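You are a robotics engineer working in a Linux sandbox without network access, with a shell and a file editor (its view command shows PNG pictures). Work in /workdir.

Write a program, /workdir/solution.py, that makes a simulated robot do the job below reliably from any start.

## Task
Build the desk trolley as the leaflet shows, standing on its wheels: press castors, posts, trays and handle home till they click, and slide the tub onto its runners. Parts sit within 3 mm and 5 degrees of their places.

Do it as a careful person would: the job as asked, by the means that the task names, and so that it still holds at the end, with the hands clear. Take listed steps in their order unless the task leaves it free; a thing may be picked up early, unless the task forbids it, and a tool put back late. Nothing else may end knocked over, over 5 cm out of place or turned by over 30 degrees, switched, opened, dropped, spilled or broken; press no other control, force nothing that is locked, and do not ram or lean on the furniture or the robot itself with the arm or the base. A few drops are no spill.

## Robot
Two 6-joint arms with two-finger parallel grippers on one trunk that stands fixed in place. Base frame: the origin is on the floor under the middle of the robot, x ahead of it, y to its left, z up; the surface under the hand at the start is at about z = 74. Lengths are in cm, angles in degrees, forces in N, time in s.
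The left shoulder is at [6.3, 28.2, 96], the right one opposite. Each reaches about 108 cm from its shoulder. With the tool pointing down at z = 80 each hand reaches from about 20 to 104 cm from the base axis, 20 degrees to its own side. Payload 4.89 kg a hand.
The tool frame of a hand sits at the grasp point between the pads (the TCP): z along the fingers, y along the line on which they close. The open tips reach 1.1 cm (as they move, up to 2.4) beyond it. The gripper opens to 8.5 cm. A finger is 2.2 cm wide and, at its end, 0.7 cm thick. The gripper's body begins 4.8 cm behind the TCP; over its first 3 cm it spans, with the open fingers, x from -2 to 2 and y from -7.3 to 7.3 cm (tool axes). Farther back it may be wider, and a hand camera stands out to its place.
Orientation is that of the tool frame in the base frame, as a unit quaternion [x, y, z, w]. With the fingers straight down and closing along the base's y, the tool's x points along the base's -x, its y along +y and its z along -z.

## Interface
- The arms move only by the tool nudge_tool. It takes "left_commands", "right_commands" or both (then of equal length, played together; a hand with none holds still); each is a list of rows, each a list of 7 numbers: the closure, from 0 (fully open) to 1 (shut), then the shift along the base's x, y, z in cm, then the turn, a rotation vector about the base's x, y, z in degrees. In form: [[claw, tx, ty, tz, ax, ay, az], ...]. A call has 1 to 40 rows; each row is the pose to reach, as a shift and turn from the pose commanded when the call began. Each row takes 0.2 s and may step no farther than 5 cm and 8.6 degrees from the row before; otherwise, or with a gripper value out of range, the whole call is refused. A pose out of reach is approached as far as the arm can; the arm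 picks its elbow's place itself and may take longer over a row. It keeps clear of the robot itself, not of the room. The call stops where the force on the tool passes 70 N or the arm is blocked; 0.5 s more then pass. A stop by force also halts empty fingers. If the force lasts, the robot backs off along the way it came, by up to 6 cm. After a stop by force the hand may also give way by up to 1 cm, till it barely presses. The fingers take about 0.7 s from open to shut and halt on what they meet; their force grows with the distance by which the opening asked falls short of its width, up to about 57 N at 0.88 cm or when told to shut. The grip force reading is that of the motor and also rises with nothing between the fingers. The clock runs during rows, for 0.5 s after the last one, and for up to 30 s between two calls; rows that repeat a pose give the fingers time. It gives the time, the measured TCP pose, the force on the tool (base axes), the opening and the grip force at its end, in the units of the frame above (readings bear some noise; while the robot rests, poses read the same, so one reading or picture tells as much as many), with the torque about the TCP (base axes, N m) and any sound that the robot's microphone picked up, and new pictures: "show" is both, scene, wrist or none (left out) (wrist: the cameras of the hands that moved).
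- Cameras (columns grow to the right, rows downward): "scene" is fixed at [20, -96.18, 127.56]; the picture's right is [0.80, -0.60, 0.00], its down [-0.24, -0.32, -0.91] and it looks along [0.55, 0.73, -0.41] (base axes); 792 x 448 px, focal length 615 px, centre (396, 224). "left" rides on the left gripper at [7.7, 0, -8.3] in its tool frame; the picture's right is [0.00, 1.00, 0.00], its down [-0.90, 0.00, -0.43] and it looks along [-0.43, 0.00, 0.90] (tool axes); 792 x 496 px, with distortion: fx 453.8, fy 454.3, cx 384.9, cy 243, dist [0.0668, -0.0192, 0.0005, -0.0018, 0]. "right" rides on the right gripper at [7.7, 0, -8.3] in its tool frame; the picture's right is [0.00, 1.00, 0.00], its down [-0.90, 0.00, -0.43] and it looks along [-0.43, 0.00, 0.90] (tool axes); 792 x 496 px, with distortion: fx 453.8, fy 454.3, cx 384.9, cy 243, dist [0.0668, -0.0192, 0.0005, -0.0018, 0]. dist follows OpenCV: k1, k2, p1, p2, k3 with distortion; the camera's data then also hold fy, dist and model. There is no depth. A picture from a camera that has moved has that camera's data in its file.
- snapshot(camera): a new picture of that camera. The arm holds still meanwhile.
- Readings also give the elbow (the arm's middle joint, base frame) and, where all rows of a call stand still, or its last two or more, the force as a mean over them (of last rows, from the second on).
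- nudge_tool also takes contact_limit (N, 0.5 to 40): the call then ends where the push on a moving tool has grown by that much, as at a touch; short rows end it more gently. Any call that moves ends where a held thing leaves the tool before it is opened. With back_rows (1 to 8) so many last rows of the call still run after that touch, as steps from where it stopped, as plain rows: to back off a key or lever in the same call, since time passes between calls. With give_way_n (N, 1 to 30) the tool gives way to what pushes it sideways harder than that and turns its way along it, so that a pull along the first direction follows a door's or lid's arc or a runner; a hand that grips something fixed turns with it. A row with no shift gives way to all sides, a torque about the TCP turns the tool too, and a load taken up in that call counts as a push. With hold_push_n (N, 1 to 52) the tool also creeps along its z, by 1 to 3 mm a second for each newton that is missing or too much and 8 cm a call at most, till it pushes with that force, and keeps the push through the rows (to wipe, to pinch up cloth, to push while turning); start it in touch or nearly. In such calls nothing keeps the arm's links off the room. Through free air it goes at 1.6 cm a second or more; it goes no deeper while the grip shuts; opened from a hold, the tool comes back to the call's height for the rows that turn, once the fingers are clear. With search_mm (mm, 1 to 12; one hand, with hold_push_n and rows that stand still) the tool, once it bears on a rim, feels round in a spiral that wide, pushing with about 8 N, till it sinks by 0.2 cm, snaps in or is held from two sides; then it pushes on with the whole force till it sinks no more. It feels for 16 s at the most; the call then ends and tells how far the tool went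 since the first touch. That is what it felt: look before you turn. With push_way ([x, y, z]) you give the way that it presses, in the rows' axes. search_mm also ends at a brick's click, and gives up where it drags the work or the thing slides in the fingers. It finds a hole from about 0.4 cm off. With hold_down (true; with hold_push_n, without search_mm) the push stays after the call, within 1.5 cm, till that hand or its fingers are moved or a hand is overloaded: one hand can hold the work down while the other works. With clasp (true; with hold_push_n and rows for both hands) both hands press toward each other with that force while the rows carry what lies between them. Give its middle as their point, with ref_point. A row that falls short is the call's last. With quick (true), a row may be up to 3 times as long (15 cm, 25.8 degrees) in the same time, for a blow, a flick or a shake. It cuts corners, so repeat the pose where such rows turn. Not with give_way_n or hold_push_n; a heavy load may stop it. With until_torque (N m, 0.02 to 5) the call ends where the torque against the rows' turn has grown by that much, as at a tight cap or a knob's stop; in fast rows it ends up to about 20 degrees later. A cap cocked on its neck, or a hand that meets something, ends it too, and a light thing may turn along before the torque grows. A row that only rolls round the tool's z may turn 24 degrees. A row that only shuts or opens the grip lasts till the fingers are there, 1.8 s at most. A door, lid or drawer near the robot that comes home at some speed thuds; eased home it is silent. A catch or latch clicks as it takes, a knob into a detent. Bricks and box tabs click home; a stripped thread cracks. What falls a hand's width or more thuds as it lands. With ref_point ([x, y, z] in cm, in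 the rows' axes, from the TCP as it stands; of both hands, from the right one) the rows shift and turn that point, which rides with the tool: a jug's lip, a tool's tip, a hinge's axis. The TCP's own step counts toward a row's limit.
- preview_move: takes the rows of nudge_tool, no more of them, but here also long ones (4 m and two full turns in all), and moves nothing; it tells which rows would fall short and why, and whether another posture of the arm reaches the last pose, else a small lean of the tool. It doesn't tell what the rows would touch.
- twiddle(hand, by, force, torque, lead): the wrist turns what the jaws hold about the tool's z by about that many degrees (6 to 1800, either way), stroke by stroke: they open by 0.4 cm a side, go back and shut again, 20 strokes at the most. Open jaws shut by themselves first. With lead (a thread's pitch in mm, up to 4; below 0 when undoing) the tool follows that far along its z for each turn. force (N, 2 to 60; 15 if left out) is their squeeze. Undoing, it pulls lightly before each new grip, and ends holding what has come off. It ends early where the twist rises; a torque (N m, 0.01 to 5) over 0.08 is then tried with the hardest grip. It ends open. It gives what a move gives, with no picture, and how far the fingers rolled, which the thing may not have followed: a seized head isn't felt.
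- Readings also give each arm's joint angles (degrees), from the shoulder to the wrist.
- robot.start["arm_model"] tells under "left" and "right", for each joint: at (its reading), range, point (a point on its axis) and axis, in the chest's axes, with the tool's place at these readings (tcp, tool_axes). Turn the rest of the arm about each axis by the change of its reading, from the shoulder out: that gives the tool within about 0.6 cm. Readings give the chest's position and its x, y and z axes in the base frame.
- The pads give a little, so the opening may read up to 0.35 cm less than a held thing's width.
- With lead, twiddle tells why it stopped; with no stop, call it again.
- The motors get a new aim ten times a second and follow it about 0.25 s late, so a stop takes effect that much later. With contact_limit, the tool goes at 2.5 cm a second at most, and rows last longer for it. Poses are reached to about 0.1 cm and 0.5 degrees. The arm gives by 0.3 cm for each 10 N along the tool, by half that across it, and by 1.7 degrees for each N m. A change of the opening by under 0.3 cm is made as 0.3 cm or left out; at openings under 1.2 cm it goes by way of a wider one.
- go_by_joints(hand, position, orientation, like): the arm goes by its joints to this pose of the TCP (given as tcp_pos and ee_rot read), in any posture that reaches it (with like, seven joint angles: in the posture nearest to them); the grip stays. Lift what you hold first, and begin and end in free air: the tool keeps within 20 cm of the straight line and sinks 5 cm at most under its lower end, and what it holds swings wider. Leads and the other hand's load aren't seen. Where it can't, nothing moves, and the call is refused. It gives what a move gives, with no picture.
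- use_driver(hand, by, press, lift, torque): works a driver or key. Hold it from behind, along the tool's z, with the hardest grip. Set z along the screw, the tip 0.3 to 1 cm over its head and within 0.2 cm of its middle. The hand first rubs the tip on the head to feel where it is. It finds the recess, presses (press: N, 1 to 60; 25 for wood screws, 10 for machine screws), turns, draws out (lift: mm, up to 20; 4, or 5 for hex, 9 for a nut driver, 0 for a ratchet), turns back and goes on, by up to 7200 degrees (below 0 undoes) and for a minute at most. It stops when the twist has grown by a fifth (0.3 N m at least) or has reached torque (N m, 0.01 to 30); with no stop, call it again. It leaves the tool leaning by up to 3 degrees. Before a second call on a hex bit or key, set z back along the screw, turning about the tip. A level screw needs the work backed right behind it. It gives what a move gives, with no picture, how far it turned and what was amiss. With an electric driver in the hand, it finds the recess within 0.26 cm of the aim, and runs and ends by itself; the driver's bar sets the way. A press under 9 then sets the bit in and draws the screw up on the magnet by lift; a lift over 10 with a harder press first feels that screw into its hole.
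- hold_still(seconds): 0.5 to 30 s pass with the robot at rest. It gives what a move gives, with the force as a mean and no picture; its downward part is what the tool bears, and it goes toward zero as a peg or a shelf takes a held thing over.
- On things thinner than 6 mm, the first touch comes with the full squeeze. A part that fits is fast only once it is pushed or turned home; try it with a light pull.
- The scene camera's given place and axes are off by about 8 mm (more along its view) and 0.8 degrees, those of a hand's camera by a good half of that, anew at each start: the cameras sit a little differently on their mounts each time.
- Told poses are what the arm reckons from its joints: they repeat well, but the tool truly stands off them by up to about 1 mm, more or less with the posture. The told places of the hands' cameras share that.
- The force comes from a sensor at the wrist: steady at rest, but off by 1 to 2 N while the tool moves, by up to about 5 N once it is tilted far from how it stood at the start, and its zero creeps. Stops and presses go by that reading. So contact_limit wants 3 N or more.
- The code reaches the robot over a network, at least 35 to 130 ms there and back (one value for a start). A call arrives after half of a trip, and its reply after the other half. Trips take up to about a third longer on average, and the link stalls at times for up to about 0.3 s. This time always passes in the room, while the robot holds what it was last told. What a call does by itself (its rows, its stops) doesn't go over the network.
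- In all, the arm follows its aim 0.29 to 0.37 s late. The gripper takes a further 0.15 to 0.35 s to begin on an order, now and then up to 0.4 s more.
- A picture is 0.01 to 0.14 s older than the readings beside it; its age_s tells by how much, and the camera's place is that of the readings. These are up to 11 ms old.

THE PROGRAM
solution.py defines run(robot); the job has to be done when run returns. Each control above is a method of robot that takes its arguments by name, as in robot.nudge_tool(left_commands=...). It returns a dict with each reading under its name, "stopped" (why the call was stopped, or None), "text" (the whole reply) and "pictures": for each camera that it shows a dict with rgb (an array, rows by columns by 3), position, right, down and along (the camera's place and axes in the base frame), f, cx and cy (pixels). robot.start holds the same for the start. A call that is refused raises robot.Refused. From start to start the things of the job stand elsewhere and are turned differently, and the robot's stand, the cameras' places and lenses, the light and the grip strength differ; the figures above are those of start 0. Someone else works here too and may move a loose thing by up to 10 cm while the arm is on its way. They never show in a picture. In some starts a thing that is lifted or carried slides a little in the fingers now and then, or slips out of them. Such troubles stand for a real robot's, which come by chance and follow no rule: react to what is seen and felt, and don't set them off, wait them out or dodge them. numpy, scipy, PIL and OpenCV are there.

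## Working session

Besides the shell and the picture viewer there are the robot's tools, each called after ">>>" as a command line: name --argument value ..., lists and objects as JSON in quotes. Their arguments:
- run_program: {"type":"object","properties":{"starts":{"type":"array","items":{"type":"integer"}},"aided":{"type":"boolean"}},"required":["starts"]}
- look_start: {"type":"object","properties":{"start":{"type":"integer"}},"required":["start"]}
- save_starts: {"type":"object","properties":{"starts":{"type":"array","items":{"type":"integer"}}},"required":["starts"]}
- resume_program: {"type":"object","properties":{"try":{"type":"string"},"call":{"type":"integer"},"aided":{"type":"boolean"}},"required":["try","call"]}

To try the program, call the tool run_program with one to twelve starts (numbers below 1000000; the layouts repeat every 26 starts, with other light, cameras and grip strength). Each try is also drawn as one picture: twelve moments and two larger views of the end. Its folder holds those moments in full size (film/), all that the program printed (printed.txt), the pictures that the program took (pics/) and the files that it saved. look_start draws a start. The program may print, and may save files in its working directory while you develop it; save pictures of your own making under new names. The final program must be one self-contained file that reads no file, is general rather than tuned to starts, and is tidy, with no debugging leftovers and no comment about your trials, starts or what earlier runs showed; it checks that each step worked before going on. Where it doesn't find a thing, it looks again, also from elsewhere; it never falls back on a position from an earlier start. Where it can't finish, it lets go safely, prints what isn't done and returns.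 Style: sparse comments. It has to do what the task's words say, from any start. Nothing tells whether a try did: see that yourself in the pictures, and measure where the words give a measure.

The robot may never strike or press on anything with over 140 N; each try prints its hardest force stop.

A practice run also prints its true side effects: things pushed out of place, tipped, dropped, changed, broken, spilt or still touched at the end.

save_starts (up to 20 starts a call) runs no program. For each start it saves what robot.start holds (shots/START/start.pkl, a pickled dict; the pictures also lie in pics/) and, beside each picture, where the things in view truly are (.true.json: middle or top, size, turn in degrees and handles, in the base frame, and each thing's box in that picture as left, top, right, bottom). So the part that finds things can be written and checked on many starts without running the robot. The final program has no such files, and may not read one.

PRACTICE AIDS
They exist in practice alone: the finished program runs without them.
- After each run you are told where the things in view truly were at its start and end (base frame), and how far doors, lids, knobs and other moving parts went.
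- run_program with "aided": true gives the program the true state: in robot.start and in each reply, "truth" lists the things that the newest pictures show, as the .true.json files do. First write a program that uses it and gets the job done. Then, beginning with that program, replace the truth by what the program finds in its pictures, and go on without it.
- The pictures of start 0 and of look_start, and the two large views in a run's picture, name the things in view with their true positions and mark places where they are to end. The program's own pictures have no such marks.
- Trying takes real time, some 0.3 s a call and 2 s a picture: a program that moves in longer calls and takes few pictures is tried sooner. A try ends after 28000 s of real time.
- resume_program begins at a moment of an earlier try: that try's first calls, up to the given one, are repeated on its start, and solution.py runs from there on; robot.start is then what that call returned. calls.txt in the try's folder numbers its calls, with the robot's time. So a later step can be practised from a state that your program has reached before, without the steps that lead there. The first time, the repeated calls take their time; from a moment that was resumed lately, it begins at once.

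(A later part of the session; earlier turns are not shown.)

```bash
cd /workdir; cat src/a_* src/b_* src/c_* src/d_*
```

```text
"""Builds the desk trolley: castors, posts, shelf, posts, top, handle, tub."""
import collections
import contextlib
import copy
import functools
import heapq
import itertools
import math

import cv2
import numpy as np
from scipy.ndimage import gaussian_filter, maximum_filter1d
from scipy.spatial.transform import Rotation

HANDS = ("left", "right")
X, Y, Z = np.eye(3)
DOWN = np.diag([-1.0, 1.0, -1.0])
MIRROR = np.diag([1.0, -1.0, 1.0])
TABLE = 74.0


class Trouble(Exception):
    """A step could not be done."""


# ---------------------------------------------------------------- geometry

def unit(v):
    v = np.asarray(v, float)
    return v / np.maximum(np.linalg.norm(v, axis=-1, keepdims=True), 1e-12)


def turn(axis, degrees):
    return cv2.Rodrigues(unit(axis) * np.radians(degrees))[0]


def turn_vector(R):
    return np.degrees(Rotation.from_matrix(R).as_rotvec())


def angle(a, b):
    return np.degrees(np.arccos(np.clip(unit(a) @ unit(b), -1, 1)))


def heading(v):
    return np.degrees(np.arctan2(v[1], v[0]))


def wrap(degrees, period=360):
    return (degrees + period / 2) % period - period / 2


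def pose(R=None, p=(0, 0, 0)):
    T = np.eye(4)
    T[:3, 3] = p
    if R is not None:
        T[:3, :3] = R
    return T


def flat(x, y, z, yaw):
    return pose(turn(Z, yaw), (x, y, z))


def inv(T):
    return pose(T[:3, :3].T, -T[:3, :3].T @ T[:3, 3])


def apply(T, P):
    return np.asarray(P, float) @ T[:3, :3].T + T[:3, 3]


def shifted(T, d):
    return pose(T[:3, :3], T[:3, 3] + d)


def swung(T, R, about):
    return pose(R @ T[:3, :3], R @ (T[:3, 3] - about) + about)


def frame(z, y):
    """Axes with the given z, and y as near as can be to the given one."""
    z = unit(z)
    x = unit(np.cross(y, z))
    return np.column_stack([x, np.cross(z, x), z])


def across(axis):
    return frame(axis, X if abs(unit(axis)[0]) < 0.8 else Y)


def align(a, b):
    """The least turn that takes direction a to b."""
    axis = np.cross(unit(a), unit(b))
    return turn(axis if np.linalg.norm(axis) > 1e-9 else across(a)[:, 0], angle(a, b))


def apart(A, B):
    cos = (np.trace(A[:3, :3].T @ B[:3, :3]) - 1) / 2
    return np.linalg.norm(A[:3, 3] - B[:3, 3]), np.degrees(np.arccos(np.clip(cos, -1, 1)))


def straight(A, B, step):
    """Poses from after A up to B."""
    far, bent = apart(A, B)
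    swing = np.radians(turn_vector(B[:3, :3] @ A[:3, :3].T))
    n = int(max(1, np.ceil(far / step), np.ceil(bent / 3)))
    return [pose(cv2.Rodrigues(t * swing)[0] @ A[:3, :3], A[:3, 3] + t * (B[:3, 3] - A[:3, 3])) for t in np.arange(1, n + 1) / n]

# ---------------------------------------------------------------- shapes

def portions(counts):
    """For items cut into so many pieces: each piece's item, and its middle from 0 to 1."""
    counts = counts.astype(int)
    k = np.repeat(np.arange(len(counts)), counts)
    return k, ((np.arange(len(k)) - (np.cumsum(counts) - counts)[k] + 0.5) / counts[k])[:, None]


class Shape:
    """A union of boxes and rods, with the edges that a camera sees of it."""

    def __init__(self):
        self.boxes, self.rods, self.lines, self.rings, self.tubes = [], [], [], [], []

    def box(self, lo, hi, edges=1.0):
        lo, hi = np.minimum(lo, hi).astype(float), np.maximum(lo, hi).astype(float)
        self.boxes.append(((lo + hi) / 2, (hi - lo) / 2))
        corners = np.array(list(itertools.product(*zip(lo, hi))))
        if edges:
            for i, j in itertools.combinations(range(8), 2):
                if i ^ j in (1, 2, 4):
                    self.line(corners[i], corners[j], edges)
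        return self

    def rod(self, a, b, r, edges=1.0, caps=(1.0, 1.0), r_end=None):
        a, b = np.array(a, float), np.array(b, float)
        r_end = r if r_end is None else r_end
        self.rods.append((a, b, min(r, r_end)))
        if edges:
            self.tubes.append((a, b, r, r_end, edges, np.zeros(3)))
        for centre, radius, weight in ((a, r, caps[0]), (b, r_end, caps[1])):
            if weight:
                self.ring(centre, b - a, radius, weight)
        return self

    def rounded(self, a, b, inward, r, weight=1.0, crease=0.2):
        """An edge from a to b that is rounded off; inward is the sum of its faces' inward normals."""
        self.tubes.append((a + r * inward, b + r * inward, r, r, weight, inward))
        return self.line(a + 0.3 * r * inward, b + 0.3 * r * inward, crease) if crease else self

    def line(self, a, b, weight=1.0):
        self.lines.append((np.array(a, float), np.array(b, float), weight))
        return self

    def ring(self, centre, axis, r, weight=1.0):
        self.rings.append((np.array(centre, float), across(axis), r, weight))
        return self

    def add(self, other, by):
        self.boxes += [(centre + by, half) for centre, half in other.boxes]
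        self.rings += [(centre + by, *rest) for centre, *rest in other.rings]
        for kind in ("rods", "lines", "tubes"):
            getattr(self, kind).extend((a + by, b + by, *rest) for a, b, *rest in getattr(other, kind))
        return self

    def bounds(self, R=np.eye(3)):
        ends = [R @ centre + k * np.abs(R) @ half for centre, half in self.boxes for k in (-1, 1)]
        for a, b, r in self.rods:
            ends += [R @ p + k * r * np.sqrt(1.0001 - (R @ unit(b - a)) ** 2) for p in (a, b) for k in (-1, 1)]
        return np.min(ends, 0), np.max(ends, 0)

    def middle(self):
        return np.mean(self.bounds(), 0)

    def balls(self, least=0.3):
        """Rows of x, y, z, radius that together fill the shape."""
        found = []
        for centre, half in self.boxes:
            r = max(half.min(), least)
            inner = np.maximum(half - r, 0)
            grid = [np.linspace(-h, h, 1 + int(np.ceil(1.3 * h / r))) for h in inner]
            found += [(*(centre + p), r) for p in itertools.product(*grid)]
        for a, b, r in self.rods:
            length = np.linalg.norm(b - a)
            inner = max(length / 2 - 0.7 * r, 0)
            found += [(*((a + b) / 2 + t * unit(b - a)), r) for t in np.linspace(-inner, inner, 1 + int(np.ceil(2 * inner / r)))]
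        return np.array(found)

    def edges(self, eye, step):
        """Points, tangents and weights of the edges that are in sight from eye."""
        found = []
        lines = [np.array(k) for k in zip(*self.lines)] or [np.zeros((0, 3)), np.zeros((0, 3)), np.zeros(0)]
        if self.tubes:
            a, b, ra, rb, weight, inward = (np.array(k) for k in zip(*self.tubes))
            axis = unit(b - a)
            up = ((eye - a) * axis).sum(1)
            off = eye - a - axis * up[:, None]
            cos = ((ra + (rb - ra) * up / np.linalg.norm(b - a, axis=1)) / (np.linalg.norm(off, axis=1) + 1e-9))[:, None]
            for side in (-1, 1):
                n = unit(off) * cos + side * np.cross(axis, unit(off)) * np.sqrt(np.maximum(1 - cos * cos, 0))
                new = a + ra[:, None] * n, b + rb[:, None] * n, weight
                outside = (np.abs(cos[:, 0]) < 0.95) & (((n + 0.47 * inward) * inward).sum(1) <= 0)
                lines = [np.concatenate([old, k[outside]]) for old, k in zip(lines, new)]
        a, b, weight = lines
        k, t = portions(np.maximum(1, np.linalg.norm(b - a, axis=1) / step))
        found.append((a[k] + (b - a)[k] * t, unit(b - a)[k], weight[k]))
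        if self.rings:
            centre, R, r, weight = (np.array(k) for k in zip(*self.rings))
            k, t = portions(np.maximum(14, 2 * np.pi * r / step))
            cos, sin = np.cos(2 * np.pi * t), np.sin(2 * np.pi * t)
            found.append((centre[k] + r[k, None] * (cos * R[k, :, 0] + sin * R[k, :, 1]),
                          cos * R[k, :, 1] - sin * R[k, :, 0], weight[k]))
        P, along, weight = (np.concatenate(k) for k in zip(*found))
        seen = ~self.hides(eye, P + 0.04 * unit(eye - P), -0.02)
        return P[seen], along[seen], weight[seen]

    def hides(self, eye, P, grow=0.0):
        """Whether the shape lies between eye and each point."""
        D = np.ascontiguousarray((P - eye).T) + 1e-9
        hit = np.zeros(len(P), bool)
        for centre, half in self.boxes:
            t0, t1 = (centre - half - grow - eye)[:, None] / D, (centre + half + grow - eye)[:, None] / D
            enter, leave = np.minimum(t0, t1).max(0), np.maximum(t0, t1).min(0)
            hit |= (enter < leave) & (enter < 1) & (leave > 0)
        squares = (D * D).sum(0)
        for a, b, r in self.rods:
            length, o = math.dist(a, b), eye - a
            axis = (b - a) / length
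            da, oa = axis @ D + 1e-12, o @ axis
            A, B = squares - da * da + 1e-9, o @ D - oa * da
            disc = B * B - A * (o @ o - oa * oa - (r + grow) ** 2)
            near = np.nonzero(disc > 0)[0]
            if len(near):
                A, B, da, root = A[near], B[near], da[near], np.sqrt(disc[near])
                t0, t1 = (-grow - oa) / da, (length + grow - oa) / da
                enter = np.maximum((-B - root) / A, np.minimum(t0, t1))
                leave = np.minimum((-B + root) / A, np.maximum(t0, t1))
                hit[near] |= (enter < leave) & (enter < 1) & (leave > 0)
        return hit

    def distance(self, P):
        """Signed distance of each point from the shape."""
        best = np.full(len(P), np.inf)
        parts = [np.abs(P - centre) - half for centre, half in self.boxes]
        for a, b, r in self.rods:
            length, axis = np.linalg.norm(b - a), unit(b - a)
            h = (P - a) @ axis
            radial = np.linalg.norm(P - a - h[:, None] * axis, axis=1)
            parts.append(np.column_stack([radial - r, np.abs(h - length / 2) - length / 2]))
        for q in parts:
            best = np.minimum(best, np.linalg.norm(np.maximum(q, 0), axis=1) + np.minimum(q.max(1), 0))
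        return best

# ---------------------------------------------------------------- the arms' joints

SHOULDER = np.array([6.0, -42.0, 96.0])
UPPER_ARM, FOREARM, WRIST_SIDE, WRIST_LINK, TOOL_LENGTH = 42.5, 39.2, 13.4, 10.0, 24.2
JOINT_LOW = np.array([-165, -90, 14, -61, 12, -171.0])
JOINT_HIGH = np.array([165, 107, 159, 269, 155, 171.0])
LENS = pose(turn(Y, -25.4) @ turn(Z, 90), (7.68, 0, -8.29))


def mirrored(side, T):
    """The left arm is the right one's mirror image."""
    M = pose(MIRROR)
    return M @ T @ M if side > 0 else np.asarray(T)


def turns(k, degrees):
    c, s = np.cos(np.radians(degrees)), np.sin(np.radians(degrees))
    R = np.tile(np.eye(3), (len(c), 1, 1))
    i, j = (k + 1) % 3, (k + 2) % 3
    R[:, i, i], R[:, i, j], R[:, j, i], R[:, j, j] = c, -s, s, c
    return R


def joints(side, poses):
    """Joint angles for tool poses; a pose out of reach gives the stretched arm."""
    T = mirrored(side, np.asarray(poses))
    w = T[:, :3, 3] - TOOL_LENGTH * T[:, :3, 2] - SHOULDER
    rho = np.maximum(np.hypot(w[:, 0], w[:, 1]), WRIST_SIDE + 0.1)
    pan = np.degrees(np.arctan2(w[:, 1], w[:, 0]) - np.arcsin(WRIST_SIDE / rho))
    M = turns(2, -pan) @ T[:, :3, :3] @ DOWN
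    pitch = np.arctan2(M[:, 0, 2], M[:, 2, 2])
    r = np.sqrt(rho ** 2 - WRIST_SIDE ** 2) - WRIST_LINK * np.cos(pitch)
    z = w[:, 2] + WRIST_LINK * np.sin(pitch)
    elbow = np.arccos(np.clip((r * r + z * z - UPPER_ARM ** 2 - FOREARM ** 2) / (2 * UPPER_ARM * FOREARM), -1, 1))
    lift = np.arctan2(r, z) - np.arctan2(FOREARM * np.sin(elbow), UPPER_ARM + FOREARM * np.cos(elbow))
    rest = [lift, elbow, lift + elbow - pitch, np.arccos(np.clip(-M[:, 1, 2], -1, 1)),
            -np.arctan2(M[:, 1, 0], M[:, 1, 1])]
    return np.column_stack([pan, np.degrees(rest).T])


def leeway(q):
    """Degrees to the nearest joint limit; below 0 where the pose can't be had."""
    return np.minimum(q - JOINT_LOW, JOINT_HIGH - q).min(-1)


def skeleton(side, q):
    """Tool poses, and the corners of the arm from the shoulder to the wrist, for joint angles."""
    a, b = np.radians(q[:, 1]), np.radians(q[:, 1] + q[:, 2])
    pan, pitch = turns(2, q[:, 0]), turns(1, q[:, 1] + q[:, 2] - q[:, 3])
    elbow = UPPER_ARM * np.column_stack([np.sin(a), 0 * a, np.cos(a)])
    end = elbow + FOREARM * np.column_stack([np.sin(b), 0 * b, np.cos(b)])
    side_step = WRIST_SIDE * Y
    points = np.stack([0 * elbow + side_step, elbow + side_step, elbow, end, end + side_step,
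                       end + side_step + WRIST_LINK * pitch[:, :, 0]], 1)
    points = points @ pan.transpose(0, 2, 1) + SHOULDER
    T = np.tile(np.eye(4), (len(q), 1, 1))
    T[:, :3, :3] = pan @ pitch @ turns(0, 90 - q[:, 4]) @ DOWN @ turns(2, q[:, 5])
    T[:, :3, 3] = points[:, -1] + TOOL_LENGTH * T[:, :3, 2]
    return mirrored(side, T), points * (1, -side, 1)


def course(side, A, B, step):
    """Poses on a straight line from A to B, turning the way that the joints allow."""
    qa, qb = joints(side, [A, B])
    far, bent = apart(A, B)
    plain = bent < 25 and abs(qb[5] - qa[5]) < 120
    n = int(max(1, np.ceil(far / step), np.ceil(bent / 6.5)))
    while True:
        t = np.linspace(0, 1, n + 1)[:, None]
        T = skeleton(side, qa + (qb - qa) * t)[0]
        if plain:
            T[:, :3, :3] = Rotation.from_rotvec(t * np.radians(turn_vector(B[:3, :3] @ A[:3, :3].T))).as_matrix() @ A[:3, :3]
        T[:, :3, 3] = A[:3, 3] + (B[:3, 3] - A[:3, 3]) * t
        T[0], T[-1] = A, B
        worst = max(apart(*pair)[1] for pair in zip(T, T[1:]))
        if worst < 7:
            return T[1:]
        n = int(np.ceil(n * worst / 6.5))


def leaning(yaw, lean=0.0):
    """Tool axes with the fingers down, then leant toward yaw; the camera is on the other side."""
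    return turn(Z, yaw) @ turn(Y, -lean) @ DOWN


def sighting(point, distance, yaw, pitch, roll=0.0):
    """The tool pose whose camera has the point in view, clear of the fingers."""
    axes = turn(Z, yaw) @ turn(Y, -pitch) @ turn(Z, roll)
    R = axes @ turn(Y, 25.4 - 5) @ DOWN
    return pose(R, point + axes[:, 2] * distance - R @ LENS[:3, 3])

# ---------------------------------------------------------------- pictures

OTHER, BLUE, CREAM, WOOD, BLACK, GREY, HIDDEN = range(7)


class Camera:
    """What is known of one hand camera: its error on the mount, and its colour cast."""

    def __init__(self):
        self.error = np.eye(4)
        self.cast = None


def told_pose(picture):
    U, _, Vt = np.linalg.svd(np.column_stack([picture[k] for k in ("right", "down", "along")]))
    return pose(U @ Vt, picture["position"])


class View:
    """One picture, with what hides parts of it as (shape, pose) pairs."""

    def __init__(self, picture, camera, screens=()):
        self.camera, self.screens = camera, list(screens)
        self.told = told_pose(picture)
        self.f = np.array([picture["f"], picture.get("fy", picture["f"])])
        self.centre = np.array([picture["cx"], picture["cy"]])
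        self.dist = np.array(picture.get("dist", np.zeros(5)), float)
        self.rgb = np.array(picture["rgb"], np.uint8)
        self.size = np.array(self.rgb.shape[1::-1])
        self.label = self._classify(cv2.GaussianBlur(self.rgb.astype(np.float32), (0, 0), 1.0))
        self._shown = None, None

    def _classify(self, rgb):
        r, g, b = np.moveaxis(np.log(rgb + 4), 2, 0)
        warm, green, light = r - b, g - (r + b) / 2, rgb.mean(2)
        table = (warm < -0.35) & (np.abs(green) < 0.18) & (light > 35)
        if table.mean() > 0.08:
            self.camera.cast = np.median(warm[table]) + 0.63, np.median(green[table]) - 0.04
        cast = self.camera.cast or (0.0, 0.0)
        warm, green = warm - cast[0], green - cast[1]
        level = np.median(light[table]) if table.mean() > 0.08 else np.percentile(light, 60)
        label = np.full(light.shape, OTHER, np.uint8)
        plain = np.abs(green - 0.05) < 0.2
        label[plain & (np.abs(warm) < 0.33)] = GREY
        label[plain & (warm < -0.3)] = BLUE
        label[(warm > 0.1) & (warm < 0.62) & (green > 0.19 * warm) & (green < 0.3)] = CREAM
        label[(warm > 0.42) & (green <= 0.19 * warm) & (green > -0.1)] = WOOD
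        label[(light < 0.62 * level) & (np.abs(warm + 0.02) < 0.26) & (np.abs(green) < 0.11)] = BLACK
        return label

    @property
    def T(self):
        return self.told @ self.camera.error

    @property
    def eye(self):
        return self.T[:3, 3]

    @functools.lru_cache(10)
    def image(self, colours):
        """The smoothed picture or, with colours, their mask."""
        if not colours:
            return cv2.GaussianBlur(self.rgb.astype(np.float32), (0, 0), 0.7)
        worth = [1 if kind in colours else 0.5 * (kind == GREY and CREAM in colours) for kind in range(HIDDEN)]
        return cv2.GaussianBlur(np.float32(worth)[self.label], (0, 0), 1.2)

    def project(self, P):
        back = inv(self.T).astype(P.dtype)
        x, y, depth = back[:3, :3] @ P.T + back[:3, 3:]
        depth = np.maximum(depth, 1e-3)
        x, y = (x / depth).clip(-1.5, 1.5), (y / depth).clip(-1.5, 1.5)
        r2 = x * x + y * y
        (k1, k2, p1, p2, k3), (fx, fy), (cx, cy) = self.dist.tolist(), self.f.tolist(), self.centre.tolist()
        near = np.minimum(r2, 1.6)
        gain = 1 + near * (k1 + near * (k2 + near * k3)) + 2 * p1 * y + 2 * p2 * x
        return np.column_stack([(x * gain + p2 * r2) * fx + cx, (y * gain + p1 * r2) * fy + cy])

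    def rays(self, uv):
        K = np.array([[self.f[0], 0, self.centre[0]], [0, self.f[1], self.centre[1]], [0, 0, 1]])
        xy = cv2.undistortPoints(np.array(uv, float).reshape(-1, 1, 2), K, self.dist).reshape(-1, 2)
        return np.column_stack([xy, np.ones(len(xy))]) @ self.T[:3, :3].T

    def on_plane(self, uv, z):
        d = self.rays(uv)
        return self.eye + d * ((z - self.eye[2]) / d[:, 2:])

    def within(self, uv, margin=3):
        u, v = uv.T
        return (u > margin) & (v > margin) & (u < self.size[0] - 1 - margin) & (v < self.size[1] - 1 - margin)

    def shown(self):
        """The labels, with the hands blanked out."""
        if self._shown[0] is not self.camera.error:
            w, h = self.size // 8
            ends = self.eye + 70 * self.rays(np.mgrid[:h, :w][::-1].reshape(2, -1).T * 8 + 3.5)
            hidden = np.zeros(len(ends), bool)
            for shape, T in self.screens:
                hidden |= shape.hides(apply(inv(T), self.eye), apply(inv(T), ends), 0.3)
            hidden = np.kron(hidden.reshape(h, w), np.ones((8, 8), bool))
            label = self.label.copy()
            label[:8 * h, :8 * w][hidden] = HIDDEN
            self._shown = self.camera.error, label
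        return self._shown[1]

    def sees(self, P, others=()):
        seen = self.within(self.project(P))
        for shape, T in self.screens + list(others):
            back = inv(T)
            seen[seen] = ~shape.hides(apply(back, self.eye), apply(back, P[seen]))
        return seen


def sample(image, uv):
    shape = uv.shape[:-1]
    uv = uv.reshape(-1, 2).astype(np.float32)
    uv = np.concatenate([uv, np.zeros((-len(uv) % 1000 or 1000 * (len(uv) == 0), 2), np.float32)])
    out = cv2.remap(image, uv.reshape(-1, 1000, 2), None, cv2.INTER_LINEAR, borderMode=cv2.BORDER_REPLICATE)
    return out.reshape(len(uv), -1)[:int(np.prod(shape))].reshape(shape + image.shape[2:])


def edge_slopes(view, shape, T, reach, colours, others):
    """How the picture changes across the shape's edges, by half pixels. With colours, only its outline against that mask."""
    eye = apply(inv(T), view.eye)
    P, along, weight = shape.edges(eye, max(0.12, np.linalg.norm(eye) / 90))
    seen = view.sees(apply(T, P), others)
    P, along, weight = P[seen], along[seen], weight[seen]
    side = unit(np.cross(along, P - eye))
    if colours:
        near = [shape.hides(eye, eye + 3 * (P + 0.12 * k * side - eye)) for k in (-1, 1)]
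        side = side * np.where(near[0], 1, -1)[:, None]
        P, along, side, weight = (k[near[0] != near[1]] for k in (P, along, side, np.ones(len(P))))
    W = apply(T, P)
    uv = view.project(W)
    tangent = unit(view.project(apply(T, P + 0.01 * along)) - uv)
    normal = tangent[:, ::-1] * (1, -1)
    normal *= np.where(((view.project(apply(T, P + 0.01 * side)) - uv) * normal).sum(1) < 0, -1, 1)[:, None]
    s = np.arange(-reach - 1.5, reach + 1.75, 0.5)
    spots = uv[:, None] + s[:, None] * normal[:, None]
    profile = sum(sample(view.image(colours), spots + k * tangent[:, None]) for k in (-1.3, 0, 1.3)) / 3
    slope = profile[:, :-4] - profile[:, 4:]
    slope = slope / 0.2 if colours else np.linalg.norm(slope, axis=2) / (4 + 0.03 * profile[:, 2:-2].mean(2))
    before, middle, after = slope[:, :-2], slope[:, 1:-1], slope[:, 2:]
    peaks = np.where((middle >= before) & (middle > after) & (middle > 1), middle, 0)
    return P, normal, weight, peaks, s[3:-3] + 0.25 * (after - before) / np.maximum(2 * middle - before - after, 1e-6)


def match_edges(view, shape, T, reach, colours=None, others=()):
    """Pairs the shape's edges with the picture's."""
    P, normal, weight, peaks, offsets = edge_slopes(view, shape, T, reach, colours, others)
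    nearness = np.exp(-0.7 * np.linspace(-1, 1, peaks.shape[1]) ** 2)
    pick = np.arange(len(P)), (np.sqrt(peaks.clip(0, 8)) * nearness).argmax(1)
    target = (view.project(apply(T, P)) * normal).sum(1) + np.where(peaks[pick] > 0, offsets[pick], 0)
    return P, normal, target, weight, (peaks[pick] / 3).clip(0, 1)


def rates(view, fit, P, normal):
    """How fast edge points cross the picture as the fit moves, and as the camera does."""
    W, R = apply(fit.T, P), view.T[:3, :3]
    Q = (W - view.eye) @ R
    dQ = normal * view.f / Q[:, 2:]
    dQ = np.column_stack([dQ, -(dQ * Q[:, :2]).sum(1) / Q[:, 2]])
    dW = dQ @ R.T
    return np.hstack([dW, np.cross(W - apply(fit.T, fit.pivot), dW)]) @ fit.basis, -np.hstack([dQ, np.cross(Q, dQ)])


class Fit:
    """A shape whose pose is sought. spread holds its leeway: shifts (cm), then turns (degrees), in axes."""

    def __init__(self, shape, T, spread, colours=(CREAM,), axes=None, pivot=(0, 0, 0)):
        self.shape, self.T, self.colours, self.pivot = shape, T.copy(), colours, np.array(pivot, float)
        axes = np.eye(3) if axes is None else axes
        scale = np.concatenate([spread[:3], np.radians(spread[3:])])
        self.basis = np.kron(np.eye(2), axes) * scale
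        self.gone = np.zeros(6)
        self.score = self.evidence = 0.0

    def at(self, T):
        fit = copy.copy(self)
        fit.T, fit.gone = T, np.zeros(6)
        return fit

    def step(self, x):
        move = self.basis @ x
        self.T = shifted(swung(self.T, cv2.Rodrigues(move[3:])[0], apply(self.T, self.pivot)), move[:3])
        self.gone += x
        return self


COARSE = ((16, True), (10, True), (6, True), (4, False), (3, False), (2, False), (2, False))
FINE = COARSE[3:]
CLOSE = ((6, False),) + FINE
SCORE = lambda fit: fit.score


def adjust(views, fits, plan=COARSE, cameras=(), others=()):
    """Moves the fits, and the given cameras on their mounts, till the edges agree with the views."""
    bodies = list(fits) + list(cameras)
    n = 6 * len(bodies)
    for reach, outline in plan:
        pairs = []
        for view in views:
            for k, fit in enumerate(fits):
                if view in getattr(fit, "views", views):
                    rest = list(others) + [(f.shape, f.T) for f in fits if f is not fit and view in getattr(f, "views", views)]
                    pairs.append((view, k) + match_edges(view, fit.shape, fit.T, reach,
                                                         fit.colours if outline else None, rest))
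        for sweep in range(3):
            H = np.eye(n)
            g = -np.concatenate([b.gone for b in bodies])
            tally = np.zeros((len(fits), 2))
            for view, k, P, normal, target, weight, strength in pairs:
                miss = target - (view.project(apply(fits[k].T, P)) * normal).sum(1)
                J = np.zeros((len(P), n))
                J[:, 6 * k:6 * k + 6], by_camera = rates(view, fits[k], P, normal)
                for j, mount in enumerate(cameras, len(fits)):
                    if mount.camera is view.camera:
                        J[:, 6 * j:6 * j + 6] = by_camera @ mount.basis
                width = max(0.7, reach * 0.4 / (1 + 0.5 * sweep))
                w = weight * strength / (1 + (miss / width) ** 2) ** 2 / (2.0 * width) ** 2
                H += J.T @ (J * w[:, None])
                g += J.T @ (w * miss)
                tally[k] += (weight * (strength > 0) * np.exp(-(miss / 1.5) ** 2)).sum(), weight.sum()
            x = np.linalg.solve(H, g)
            for j, body in enumerate(bodies):
                body.step(x[6 * j:6 * j + 6])
    for fit, (agreeing, total) in zip(fits, tally):
        fit.score, fit.evidence = agreeing / (total + 5), (agreeing - 0.45 * total) / len(views)
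    return fits[0]


def scan(views, fit, others, most=4):
    """The likeliest few poses within the fit's leeway, since edges that run side by side can mislead one."""
    J, weights, answers, grid = [], [], [], np.linspace(-1.5, 1.5, 121)
    for view, colours in itertools.product(views, (None, fit.colours)):
        scale = view.f[0] / max(np.linalg.norm(apply(fit.T, fit.shape.middle) - view.eye), 10)
        P, normal, weight, peaks, _ = edge_slopes(view, fit.shape, fit.T, round(1.5 * scale), colours, others)
        columns = np.rint(np.linspace(0, peaks.shape[1] - 1, len(grid))).astype(int)
        answers.append(maximum_filter1d((peaks / 5).clip(0, 1), 2)[:, columns])
        J.append(rates(view, fit, P, normal)[0] / scale / (grid[1] - grid[0]))
        weights.append(weight)
    J, weights, answers = (np.concatenate(k).astype(np.float32) for k in (J, weights, answers))
    random, x = np.random.default_rng(0), np.zeros((1, 6))
    for scatter, blur, count in ((1.4, 8, 5000), (0.5, 5, 3000), (0.25, 3.5, 2000), (0.12, 3, 1500)):
        x = np.vstack([x, x[random.integers(len(x), size=count)] + random.normal(0, scatter, (count, 6))])
        near = answers.copy()
        for k in range(-2 * int(blur), 2 * int(blur) + 1):
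            np.maximum(near, np.roll(answers, k, 1) * math.exp(-(k / blur) ** 2), out=near)
        near[:, [0, -1]] = 0
        merit = []
        for batch in np.array_split(x.astype(np.float32), count // 100):
            columns = (batch @ J.T + len(grid) / 2).clip(0, len(grid) - 1).astype(np.int32)
            merit.append(near.ravel()[columns + len(grid) * np.arange(len(J), dtype=np.int32)] @ weights)
        x = x[np.argsort(0.003 * (x * x).sum(1) - np.concatenate(merit) / (weights.sum() + 1))[:count // 25]]
    chosen = []
    for candidate in x:
        if len(chosen) < most and all(np.abs(J @ (candidate - other)).max(initial=0) > 8 for other in chosen):
            chosen.append(candidate)
    return [fit.at(fit.T).step(candidate).T for candidate in chosen]


def refit(views, fit, others=(), plan=COARSE):
    """The best fit from several starts."""
    tried = lambda T, plan: adjust(views, [fit.at(T)], plan, others=others)
    return max([tried(fit.T, plan)] + [tried(T, FINE) for T in scan(views, fit, others)], key=SCORE)


def register(views, fits, others=(), pinned=1):
    """Fits a part and the trolley to each other. All but the first views may shift a little, as the arms' readings do."""
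    part, trolley = fits
    part = refit(views, part, [*others, (trolley.shape, trolley.T)])
    trolley = refit(views, trolley, [*others, (part.shape, part.T)])
    fits = [fit.at(fit.T) for fit in (part, trolley)]
    for view in views[pinned:]:
        view.camera = copy.copy(view.camera)
    adjust(views, fits, FINE, [Mount(view.camera, (0.2, 0.2, 0.2), 0.2) for view in views[pinned:]], others)
    return fits


class Mount:
    """A camera's place on its mount, as something to adjust."""

    def __init__(self, camera, shifts=(0.6, 0.6, 1.0), degrees=0.7):
        self.camera = camera
        self.basis = np.diag([*shifts] + [np.radians(degrees)] * 3)
        self.gone = np.zeros(6)

    def step(self, x):
        move = self.basis @ x
        self.camera.error = self.camera.error @ pose(cv2.Rodrigues(move[3:])[0], move[:3])
        self.gone += x
```

```bash
cd /workdir; cat src/e_* src/f_*
```

```text
# ---------------------------------------------------------------- the parts

CORNERS = np.array([(9.2, 5.7, 0), (9.2, -5.7, 0), (-9.2, -5.7, 0), (-9.2, 5.7, 0)])
WALL_X, WALL_Y, WALL, RIM, FLOOR = 10.34, 6.85, 0.64, 2.6, 0.55
STUB, RUNNER = 1.32, 1.1
STEM, WHEEL, WHEEL_WIDTH = 1.1, 1.425, 2.68
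AXLE = np.array([0.885, 0, 2.34])
POST, SPIGOT, TIER = 8.55, 1.15, 10.11
WHEELS_HIGH = STUB + AXLE[2] + WHEEL
BAR = np.array([2.37, 0, 4.71])
TUB_RIM, TUB_WALL, TUB_HANGS, TUB_SAG = 3.6, 5.84, 0.55, 4.3


def tray_shape(kind):
    """A tray, open side up, from the middle of its underside."""
    s = Shape().box((0.3 - WALL_X, 0.3 - WALL_Y, 0.03), (WALL_X - 0.3, WALL_Y - 0.3, FLOOR), 0)
    for k in (-1, 1):
        for out, far, along in ((k * X, WALL_X, 4.15 * Y), (k * Y, WALL_Y, 7.65 * X)):
            foot, top = far * out, (RIM - 0.03) * Z
            s.box(foot + 0.03 * (Z - out) - 1.08 * along, foot - (WALL - 0.03) * out + top - 0.03 * Z + 1.08 * along, 0)
            for edge, inward in ((foot, Z - out), (foot + top, -Z - out), (foot + top - WALL * out, out - Z)):
                s.rounded(edge - along, edge + along, inward, 0.12)
            s.line(foot - WALL * out + FLOOR * Z - along, foot - WALL * out + FLOOR * Z + along, 0.2)
        if kind == "top":
            s.box((k * 7.1, -6.2, 0), (k * 6.8, 6.2, -RUNNER), 0.5)
            s.box((k * 6.8, -6.2, -0.8), (k * 5.98, 6.2, -RUNNER), 0.5)
    for c in CORNERS:
        s.rod(c, c + RIM * Z, 1.43, caps=(0, 0)).ring(c, Z, 1.42).ring(c + RIM * Z, Z, 1.41)
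        if kind != "top" or c[0] > 0:
            s.ring(c + RIM * Z, Z, 0.8, 3)
        if kind == "base":
            s.rod(c, c - STUB * Z, 0.82, caps=(0.3, 1)).ring(c - STUB * Z, Z, 0.384, 3)
        else:
            s.ring(c, Z, 1.0, 2)
    return s


@functools.cache
def castor_shape():
    """From the seat of its collar, with the stem toward -z."""
    s = Shape().rod(-STEM * Z, 0 * Z, 0.38, 3, (1, 0)).rod(0 * Z, 0.34 * Z, 0.735, 2)
    s.rod(0.34 * Z, 1.3 * Z, 0.69, 3, (0, 0), r_end=0.6)
    s.rod(AXLE - 1.33 * Y, AXLE + 1.33 * Y, WHEEL, caps=(1.5, 1.5))
    s.rod((0.92, -1.32, 2.22), (0.92, 1.32, 2.22), 1.52, caps=(0.3, 0.3))
    return s.ring(AXLE - 1.33 * Y, Y, 0.956, 2).ring(AXLE + 1.33 * Y, Y, 0.956, 2)


@functools.cache
def post_shape():
    """From its shoulder, with the spigot toward -z."""
    s = Shape().rod(0 * Z, POST * Z, 1.01, caps=(1, 0)).rod(-SPIGOT * Z, 0 * Z, 0.8, caps=(1, 0))
    return s.ring(POST * Z, Z, 0.98).ring(POST * Z, Z, 0.8, 2)


def about_axle(degrees):
    return swung(np.eye(4), turn(Y, degrees), AXLE)


LEG = np.array([(0, 5.7, 1.1), (0, 5.7, 2.19), (1.41, 5.7, 3.99), (2.13, 5.26, 4.53), (2.37, 4.44, 4.71)])


@functools.cache
def handle_shape():
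    """From between the seats of its collars, with the pegs toward -z, leaning toward +x."""
    s = Shape().rod(LEG[-1], LEG[-1] @ MIRROR, 0.8, caps=(0, 0))
    for leg in (LEG, LEG @ MIRROR):
        seat = leg[0] * (1, 1, 0)
        s.rod(seat, leg[0], 1.02, caps=(1, 0.5)).rod(seat - 1.13 * Z, seat, 0.8, caps=(1, 0))
        for a, b in zip(leg, leg[1:]):
            s.rod(a, b, 0.8, caps=(0, 0))
    return s


@functools.cache
def tub_shape(rim=1.0):
    """From the middle of its underside; the flanges toward +-x ride on the runners. rim weighs their edges."""
    s, top, under = Shape().box((-5.35, -5.3, 0.03), (5.35, 5.3, 0.5), 0), TUB_RIM * Z, (TUB_RIM - 0.23) * Z
    flange, mouth, body = np.array([(6.6, 6.2, 0), (5.69, 5.64, 0), (5.89, TUB_WALL, 0)])
    for k in (-1, 1):
        for out, along in ((k * X, Y), (k * Y, X)):
            s.box((flange - 0.03) * (out - along) + under + 0.02 * Z, mouth * out + (flange - 0.03) * along + top - 0.02 * Z, 0)
            s.box((body - 0.03) * out - (body - 1.0) * along + 0.5 * Z, mouth * out + (body - 1.0) * along + under, 0)
            for size, z, inward, r in ((flange, top, -Z - out, 0.08), (flange, under, Z - out, 0.08), (mouth, top, out - Z, 0.05)):
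                s.rounded(size * (out - along) + z, size * (out + along) + z, inward, r, rim, 0)
            s.rounded(body * (out - 0.82 * along), body * (out + 0.82 * along), Z - out, 0.56, 2, 0)
        for out in np.array([(k, -1, 0), (k, 1, 0)]):
            s.rounded(body * out + 0.5 * Z, body * out + under, -out, 1.08, 3, 0)
            s.box((body - 1.2) * out + 0.3 * Z, (body - 0.36) * out + under, 0)
    return s


def fingertip(width):
    """How far the tips reach beyond the TCP at this opening."""
    return 2.35 - 5.7 * (1 - np.sqrt(1 - (max(width / 2 - 0.55, 0) / 5.7) ** 2))


@functools.cache
def hand_shape(width, camera=True):
    s, tip, gap = Shape(), fingertip(width), width / 2
    for k in (-1, 1):
        s.box((-1.1, k * gap, tip - 3.75), (1.1, k * (gap + 0.7), tip))
        s.box((-0.7, k * (gap + 0.5), tip - 3.75), (0.7, k * (gap + 1.35), tip - 0.6))
        s.box((-1.4, k * (gap + 0.1), tip - 5.6), (1.4, k * (gap + 2.8), tip - 3.7))
        s.rod((0, k * (gap + 2.0), tip - 4.8), (0, k * (4.9 + 0.08 * width), -7.2 - 0.25 * width), 1.2)
        s.rod((0, k * (gap + 0.9), tip - 5.0), (0, k * 1.3, -8), 1.1)
    s.box((-2, -4.2, -10.5), (2, 4.2, -4.9)).rod(-22 * Z, -10 * Z, 4.0).box((-5.4, -1.7, -12), (-2.9, 1.7, -8.2))
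    if camera:
        s.box((6.0, -1.9, -11.7), (10.1, 1.9, -7.8)).rod((3.5, 0, -12.3), (7.5, 0, -10.3), 0.9)
    return s


@functools.cache
def filling(shape, least):
    return shape.balls(least)


class Thing:
    def __init__(self, name, shape, T=None, colours=(CREAM,)):
        self.name, self.T, self.colours = name, T, colours
        self.reshape(shape)

    def reshape(self, shape):
        self.shape, self.bounds = shape, shape.bounds()
        self.crate = Shape().box(*self.bounds, 0)

    @property
    def balls(self):
        return filling(self.shape, 0.5)

    @property
    def core(self):
        return filling(self.shape, 0.8)[:, :3]

    @property
    def body(self):
        return self.shape, self.T

    @property
    def middle(self):
        return apply(self.T, (self.bounds[0] + self.bounds[1]) / 2)

    def corners(self, grow=0.0):
        return apply(self.T, list(itertools.product(*zip(self.bounds[0] - grow, self.bounds[1] + grow))))

    def fit(self, spread, **more):
        return Fit(self.shape, self.T, spread, self.colours, **more)

    def distance(self, P, within=np.inf):
        """Signed distances; those beyond within are only bounded from below."""
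        P = apply(inv(self.T), P)
        d = np.maximum(self.bounds[0] - P, P - self.bounds[1]).max(-1)
        near = d < within
        if near.any():
            d[near] = self.shape.distance(P[near])
        return d
# ---------------------------------------------------------------- moving

OPEN = 8.5
TRUNK = 22.8, 30
KNUCKLES = np.array([(0, 5.7, -8.5, 1.2), (0, -5.7, -8.5, 1.2), (0, 0, -12.8, 4.0), (0, 0, -9, 4.0), (8, 0, -9.8, -2.2)])
FOREARM_END = 7.9
LINK_RADII = np.array([8.9, 5.7, 6.7, 5.7, 5.4])
LINK, ALONG = portions(np.array([5, 1, 7, 3, 3]))
ALONG = ALONG + 0.5 / np.bincount(LINK)[LINK, None]
LINK_BALLS = np.eye(6)[LINK] * (1 - ALONG) + np.eye(6)[LINK + 1] * ALONG


def backed(T, by):
    return shifted(T, -by * T[:3, 2])


def off_trunk(corners):
    return np.maximum(corners[:, -1, 0] - TRUNK[0], np.abs(corners[:, -1, 1]) - TRUNK[1])


def nearest(P, r, things, care):
    """For each set of balls, its least distance from the things, up to care."""
    lo, hi = (P - r[:, None]).min(1), (P + r[:, None]).max(1)
    least = np.full(len(P), float(care))
    for thing in things:
        corners = thing.corners()
        near = ((lo < corners.max(0) + care) & (hi > corners.min(0) - care)).all(1)
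        if near.any():
            least[near] = np.minimum(least[near], (thing.distance(P[near], r + care) - r).min(1))
    return least


def room_for(thing, poses, things, care=3.0):
    poses = np.asarray(poses)
    P = thing.balls[:, :3] @ poses[:, :3, :3].transpose(0, 2, 1) + poses[:, None, :3, 3]
    return nearest(P, thing.balls[:, 3], [other for other in things if other is not thing], care)


class Arm:
    def __init__(self, name):
        self.name, self.side = name, 1 if name == "left" else -1
        self.camera = Camera()
        self.claw, self.aim, self.short = 0.0, None, False
        self.grasp = self.load = self.hold = self.lay = None
        self.held_width = self.swing = 0.0

    def read(self, reply):
        get = lambda key: reply[self.name + "_" + key]
        self.T = pose(Rotation.from_quat(get("ee_rot")).as_matrix(), get("tcp_pos"))
        self.force, self.width = np.array(get("ft_force")), float(get("grip_width"))
        if self.load:
            self.load.T = self.T @ self.hold

    @property
    def gap(self):
        return round(max(self.width, 0.0), 1)

    @property
    def shoulder(self):
        return SHOULDER * (1, -self.side, 1)

    @property
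    def rest(self):
        return pose(leaning(-10 * self.side, 10), (46, 46 * self.side, 104))

    def bearing(self, point):
        return heading(point - self.shoulder)

    def reaches(self, poses):
        return leeway(joints(self.side, poses)) >= 0

    def strain(self, poses):
        """A cost that grows toward the joint limits, and is infinite at them."""
        spare = leeway(joints(self.side, poses))
        return np.where(spare > 2, np.maximum(1 - spare / 15, 0) ** 2, np.inf)

    def things(self, T=None, width=None):
        """The hand and the links as things in the other arm's way."""
        T = self.T if T is None else T
        points = skeleton(self.side, joints(self.side, [T]))[1][0]
        links = Shape()
        for a, b, r in zip(points, points[1:], LINK_RADII):
            links.rod(a - 0.85 * r * unit(b - a), b + 0.85 * r * unit(b - a), r)
        return [Thing("hand", hand_shape(self.gap if width is None else width), T), Thing("links", links, np.eye(4))]


class Mover:
    """The two arms among the things on the table."""

    def __init__(self, robot):
        self.robot = robot
        self.left, self.right = self.arms = [Arm(name) for name in HANDS]
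        self.things = []
        self.snapped = False
        self.random = np.random.default_rng(1)
        self.read(robot.start)
        for arm in self.arms:
            arm.aim = arm.T

    def other(self, arm):
        return self.right if arm is self.left else self.left

    def read(self, reply):
        for arm in self.arms:
            arm.read(reply)
        self.snapped |= any(line.startswith("heard") and ("snap" in line or "click" in line)
                            for line in reply["text"].split("\n"))
        for arm in self.arms:
            if arm.load and arm.width < 0.6 * arm.held_width:
                name, arm.load = arm.load.name, None
                raise Trouble(f"the {name} slipped out of the fingers")

    def pause(self, seconds=0.5):
        self.read(self.robot.hold_still(seconds=seconds))

    def look(self, arm):
        picture = self.robot.snapshot(camera=arm.name)["pictures"][arm.name]
        screens = [(hand_shape(arm.gap, False), arm.T)] + [thing.body for thing in self.other(arm).things()]
        return View(picture, arm.camera, screens)

    def follow(self, arm, poses, **options):
        """Runs through the poses; gives the reason if it was stopped."""
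        poses = list(poses)
        while poses:
            rows = []
            for T in poses[:40]:
                row = np.concatenate([[arm.claw], T[:3, 3] - arm.aim[:3, 3], turn_vector(T[:3, :3] @ arm.aim[:3, :3].T)])
                if rows and (np.linalg.norm(row[4:] - rows[-1][4:]) > 8.4 or np.linalg.norm(row[4:]) > 150):
                    break
                rows.append(row)
            try:
                reply = self.robot.nudge_tool(**{arm.name + "_commands": np.array(rows).tolist()}, **options)
            except self.robot.Refused as refusal:
                raise Trouble(f"a move was refused: {refusal}")
            aim, poses = poses[len(rows) - 1], poses[len(rows):]
            arm.read(reply)
            arm.short = "out of reach" in reply["text"] and max(apart(arm.T, aim)) > 0.8
            stopped = reply["stopped"] or arm.short and "out of reach"
            arm.aim = arm.T if stopped else aim
            self.read(reply)
            if stopped:
                return stopped

    def slide(self, arm, T, step=3.0, touch=None):
        """Straight to T. With touch, only till the push has grown by so much; tells whether it got there."""
        options = {"contact_limit": touch} if touch else {}
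        for _ in range(3):
            stopped = self.follow(arm, [*course(arm.side, arm.aim, T, step), T], **options)
            if not stopped or "left the tool" not in stopped:
                break
        return not stopped

    def shift(self, arm, by, step=3.0, touch=None):
        return self.slide(arm, shifted(arm.aim, by), step, touch)

    def settle(self, arm, goal, touch=None):
        """In free air: to goal as the joints read it. Tells whether the hand is there."""
        for _ in range(3):
            far, bent = apart(arm.T, goal)
            arm.aim = arm.T
            if far < 0.04 and bent < 0.2:
                return True
            if not self.slide(arm, goal, 1.5, touch if far > 0.3 else None):
                return False
        far, bent = apart(arm.T, goal)
        return far < 0.2 and bent < 1.0

    def relax(self, arm):
        """Takes the push off without moving."""
        self.slide(arm, arm.T)

    def spread(self, arm, width):
        claw = float(np.clip(1 - width / OPEN, 0, 1))
        if claw != arm.claw:
            arm.claw = claw
            for _ in range(4):
                before = arm.width
                if "force" in (self.follow(arm, [arm.aim] * 3) or ""):
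                    raise Trouble("the fingers met something")
                if abs(arm.width - before) < 0.05 or abs(arm.width - width) < 0.15:
                    break

    def around(self, arm, skip=()):
        """The things in an arm's way; skip may name the other arm too."""
        other = self.other(arm)
        return [thing for thing in self.things if thing not in skip] + ([] if other in skip else other.things())

    def clearance(self, arm, poses, things=None, width=None, care=3.0, anyway=False):
        """How near the arm comes to the things, for each pose; -99 where it can't be had. With no width: as it is now."""
        poses, things = np.asarray(poses), self.around(arm) if things is None else things
        carried = lambda balls, T: balls[:, :3] @ T[:, :3, :3].transpose(0, 2, 1) + T[:, None, :3, 3]
        q = joints(arm.side, poses)
        corners = skeleton(arm.side, q)[1]
        folded = (np.linalg.norm(carried(KNUCKLES, poses) - corners[:, None, 3], axis=2) < KNUCKLES[:, 3] + FOREARM_END).any(1)
        good = (leeway(q) >= 0) & (off_trunk(corners) > 0) & ~folded | anyway
        result = np.full(len(poses), -99.0)
        balls = filling(hand_shape(arm.gap if width is None else width), 0.3)
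        if arm.load and width is None:
            balls = np.vstack([balls, np.column_stack([apply(arm.hold, arm.load.balls[:, :3]), arm.load.balls[:, 3]])])
        if good.any():
            P = np.concatenate([carried(balls, poses[good]), LINK_BALLS @ corners[good]], 1)
            r = np.concatenate([balls[:, 3], LINK_RADII[LINK]])
            result[good] = nearest(P, r, [thing for thing in things if thing is not arm.load], care)
        return result

    def drawn_in(self, arm, T):
        """The pose moved toward the shoulder till it is in reach."""
        toward = unit((arm.shoulder - T[:3, 3]) * (1, 1, 0))
        poses = [shifted(T, toward * d) for d in range(0, 40, 2)]
        return poses[int(np.argmax(arm.reaches(poses)))]

    def routes(self, arm, A, B):
        """Plain ways first, unless the robot has just cut one short."""
        high = max(A[2, 3], B[2, 3])
        if not arm.short:
            yield [B]
            for rise in (0, 4, 8, 13, 19, 26, 34):
                up, over = (self.drawn_in(arm, shifted(T, (high + rise - T[2, 3]) * Z)) for T in (A, B))
                yield [up, over, B]
                if arm.load and apart(A, B)[1] > 45:
                    yield [up, pose(B[:3, :3], up[:3, 3]), over, B]
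        middle = course(arm.side, A, B, 4.0)
        back = [shifted(backed(T, 5), 5 * Z) for T in (A, B)]
        aside = lambda T, far: shifted(T, far * self.random.uniform((-1, -0.4, -0.2), (0.4, 1, 1)) * (1, arm.side, 1))
        for k in range(60):
            via = aside(middle[self.random.integers(len(middle))], 28)
            yield [back[0], via, back[1], B] if k % 2 else [via, B]
        for k in range(120):
            yield [aside(A, 25), *[aside(arm.rest, 12)] * (k % 2), aside(B, 20), B]

    def route(self, arm, goal, things):
        """Stops on a way to goal that keeps well off the things, and the poses along it."""
        start = arm.aim
        trunk_room = lambda poses: off_trunk(skeleton(arm.side, joints(arm.side, poses))[1]) / 2
        ends = self.clearance(arm, [start, goal], things, anyway=np.array([True, False]))
        trunk_ends = trunk_room([start, goal])
        cramped = self.clearance(arm, [start], [])[0] < 0
        best = -np.inf, None, None
        for stops in self.routes(arm, start, goal) if ends[1] >= 0 else ():
            stops = [b for a, b in zip([start] + stops, stops) if max(apart(a, b)) > 0.01 or b is goal]
            path = np.concatenate([course(arm.side, a, b, 2.0) for a, b in zip([start] + stops, stops)])
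            q = joints(arm.side, [start, *path])
            if np.abs(np.diff(q, axis=0)).max() > 25 or leeway(q).min() < min(leeway(q)[0], 0) - 0.5:
                continue
            if arm.load and path[:, 0, 3].min() < min(start[0, 3], goal[0, 3], self.table.edge + 8) - 1:
                continue
            near = [np.linalg.norm(path[:, :3, 3] - T[:3, 3], axis=1) for T in (start, goal)]
            wanted = lambda ends: np.minimum(2.0, np.minimum(*(np.clip(c, -1, 2) - 0.25 + 0.12 * d for c, d in zip(ends, near))))
            room = self.clearance(arm, path, things, anyway=np.arange(len(path)) < 3 * cramped)
            spare = np.minimum(room - wanted(ends), trunk_room(path) - wanted(trunk_ends)).min()
            if spare > best[0] and room.min() > np.clip(ends[0] - 0.1, -3, 0.3):
                best = spare, stops, path
            if best[0] >= 0:
                break
        return best[1:]

    def make_way(self, arm, poses):
        """Parks the other arm if it is idle and near any of the poses."""
        other = self.other(arm)
        if not other.grasp and self.clearance(arm, poses, other.things(), care=4, anyway=True).min() < 3:
            self.park(other)

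    def travel(self, arm, goal, first=True):
        """To goal through free air; with first, an idle other arm has to make way."""
        other = self.other(arm)
        if first and not other.grasp:
            path = self.route(arm, goal, self.around(arm, [other]))[1]
            if path is not None:
                self.make_way(arm, path)
        for _ in range(6):
            stops = self.route(arm, goal, self.around(arm))[0]
            if stops and all(self.slide(arm, T, 3.0 if arm.load else 4.5) for T in stops):
                break
            if stops and not arm.short:
                raise Trouble("the arm met something on its way")
            if first and not other.grasp:
                self.park(other)
        else:
            raise Trouble("there is no free way for the arm")
        if apart(arm.T, goal)[0] > 0.2 or apart(arm.T, goal)[1] > 0.7:
            self.pause()
        arm.aim = arm.T

    def park(self, arm):
        for up in (0, 8, 16):
            T = shifted(arm.rest, up * Z)
            if self.clearance(arm, [T])[0] > 2:
                return self.travel(arm, T, False) if apart(arm.T, T)[0] > 1 else None
```

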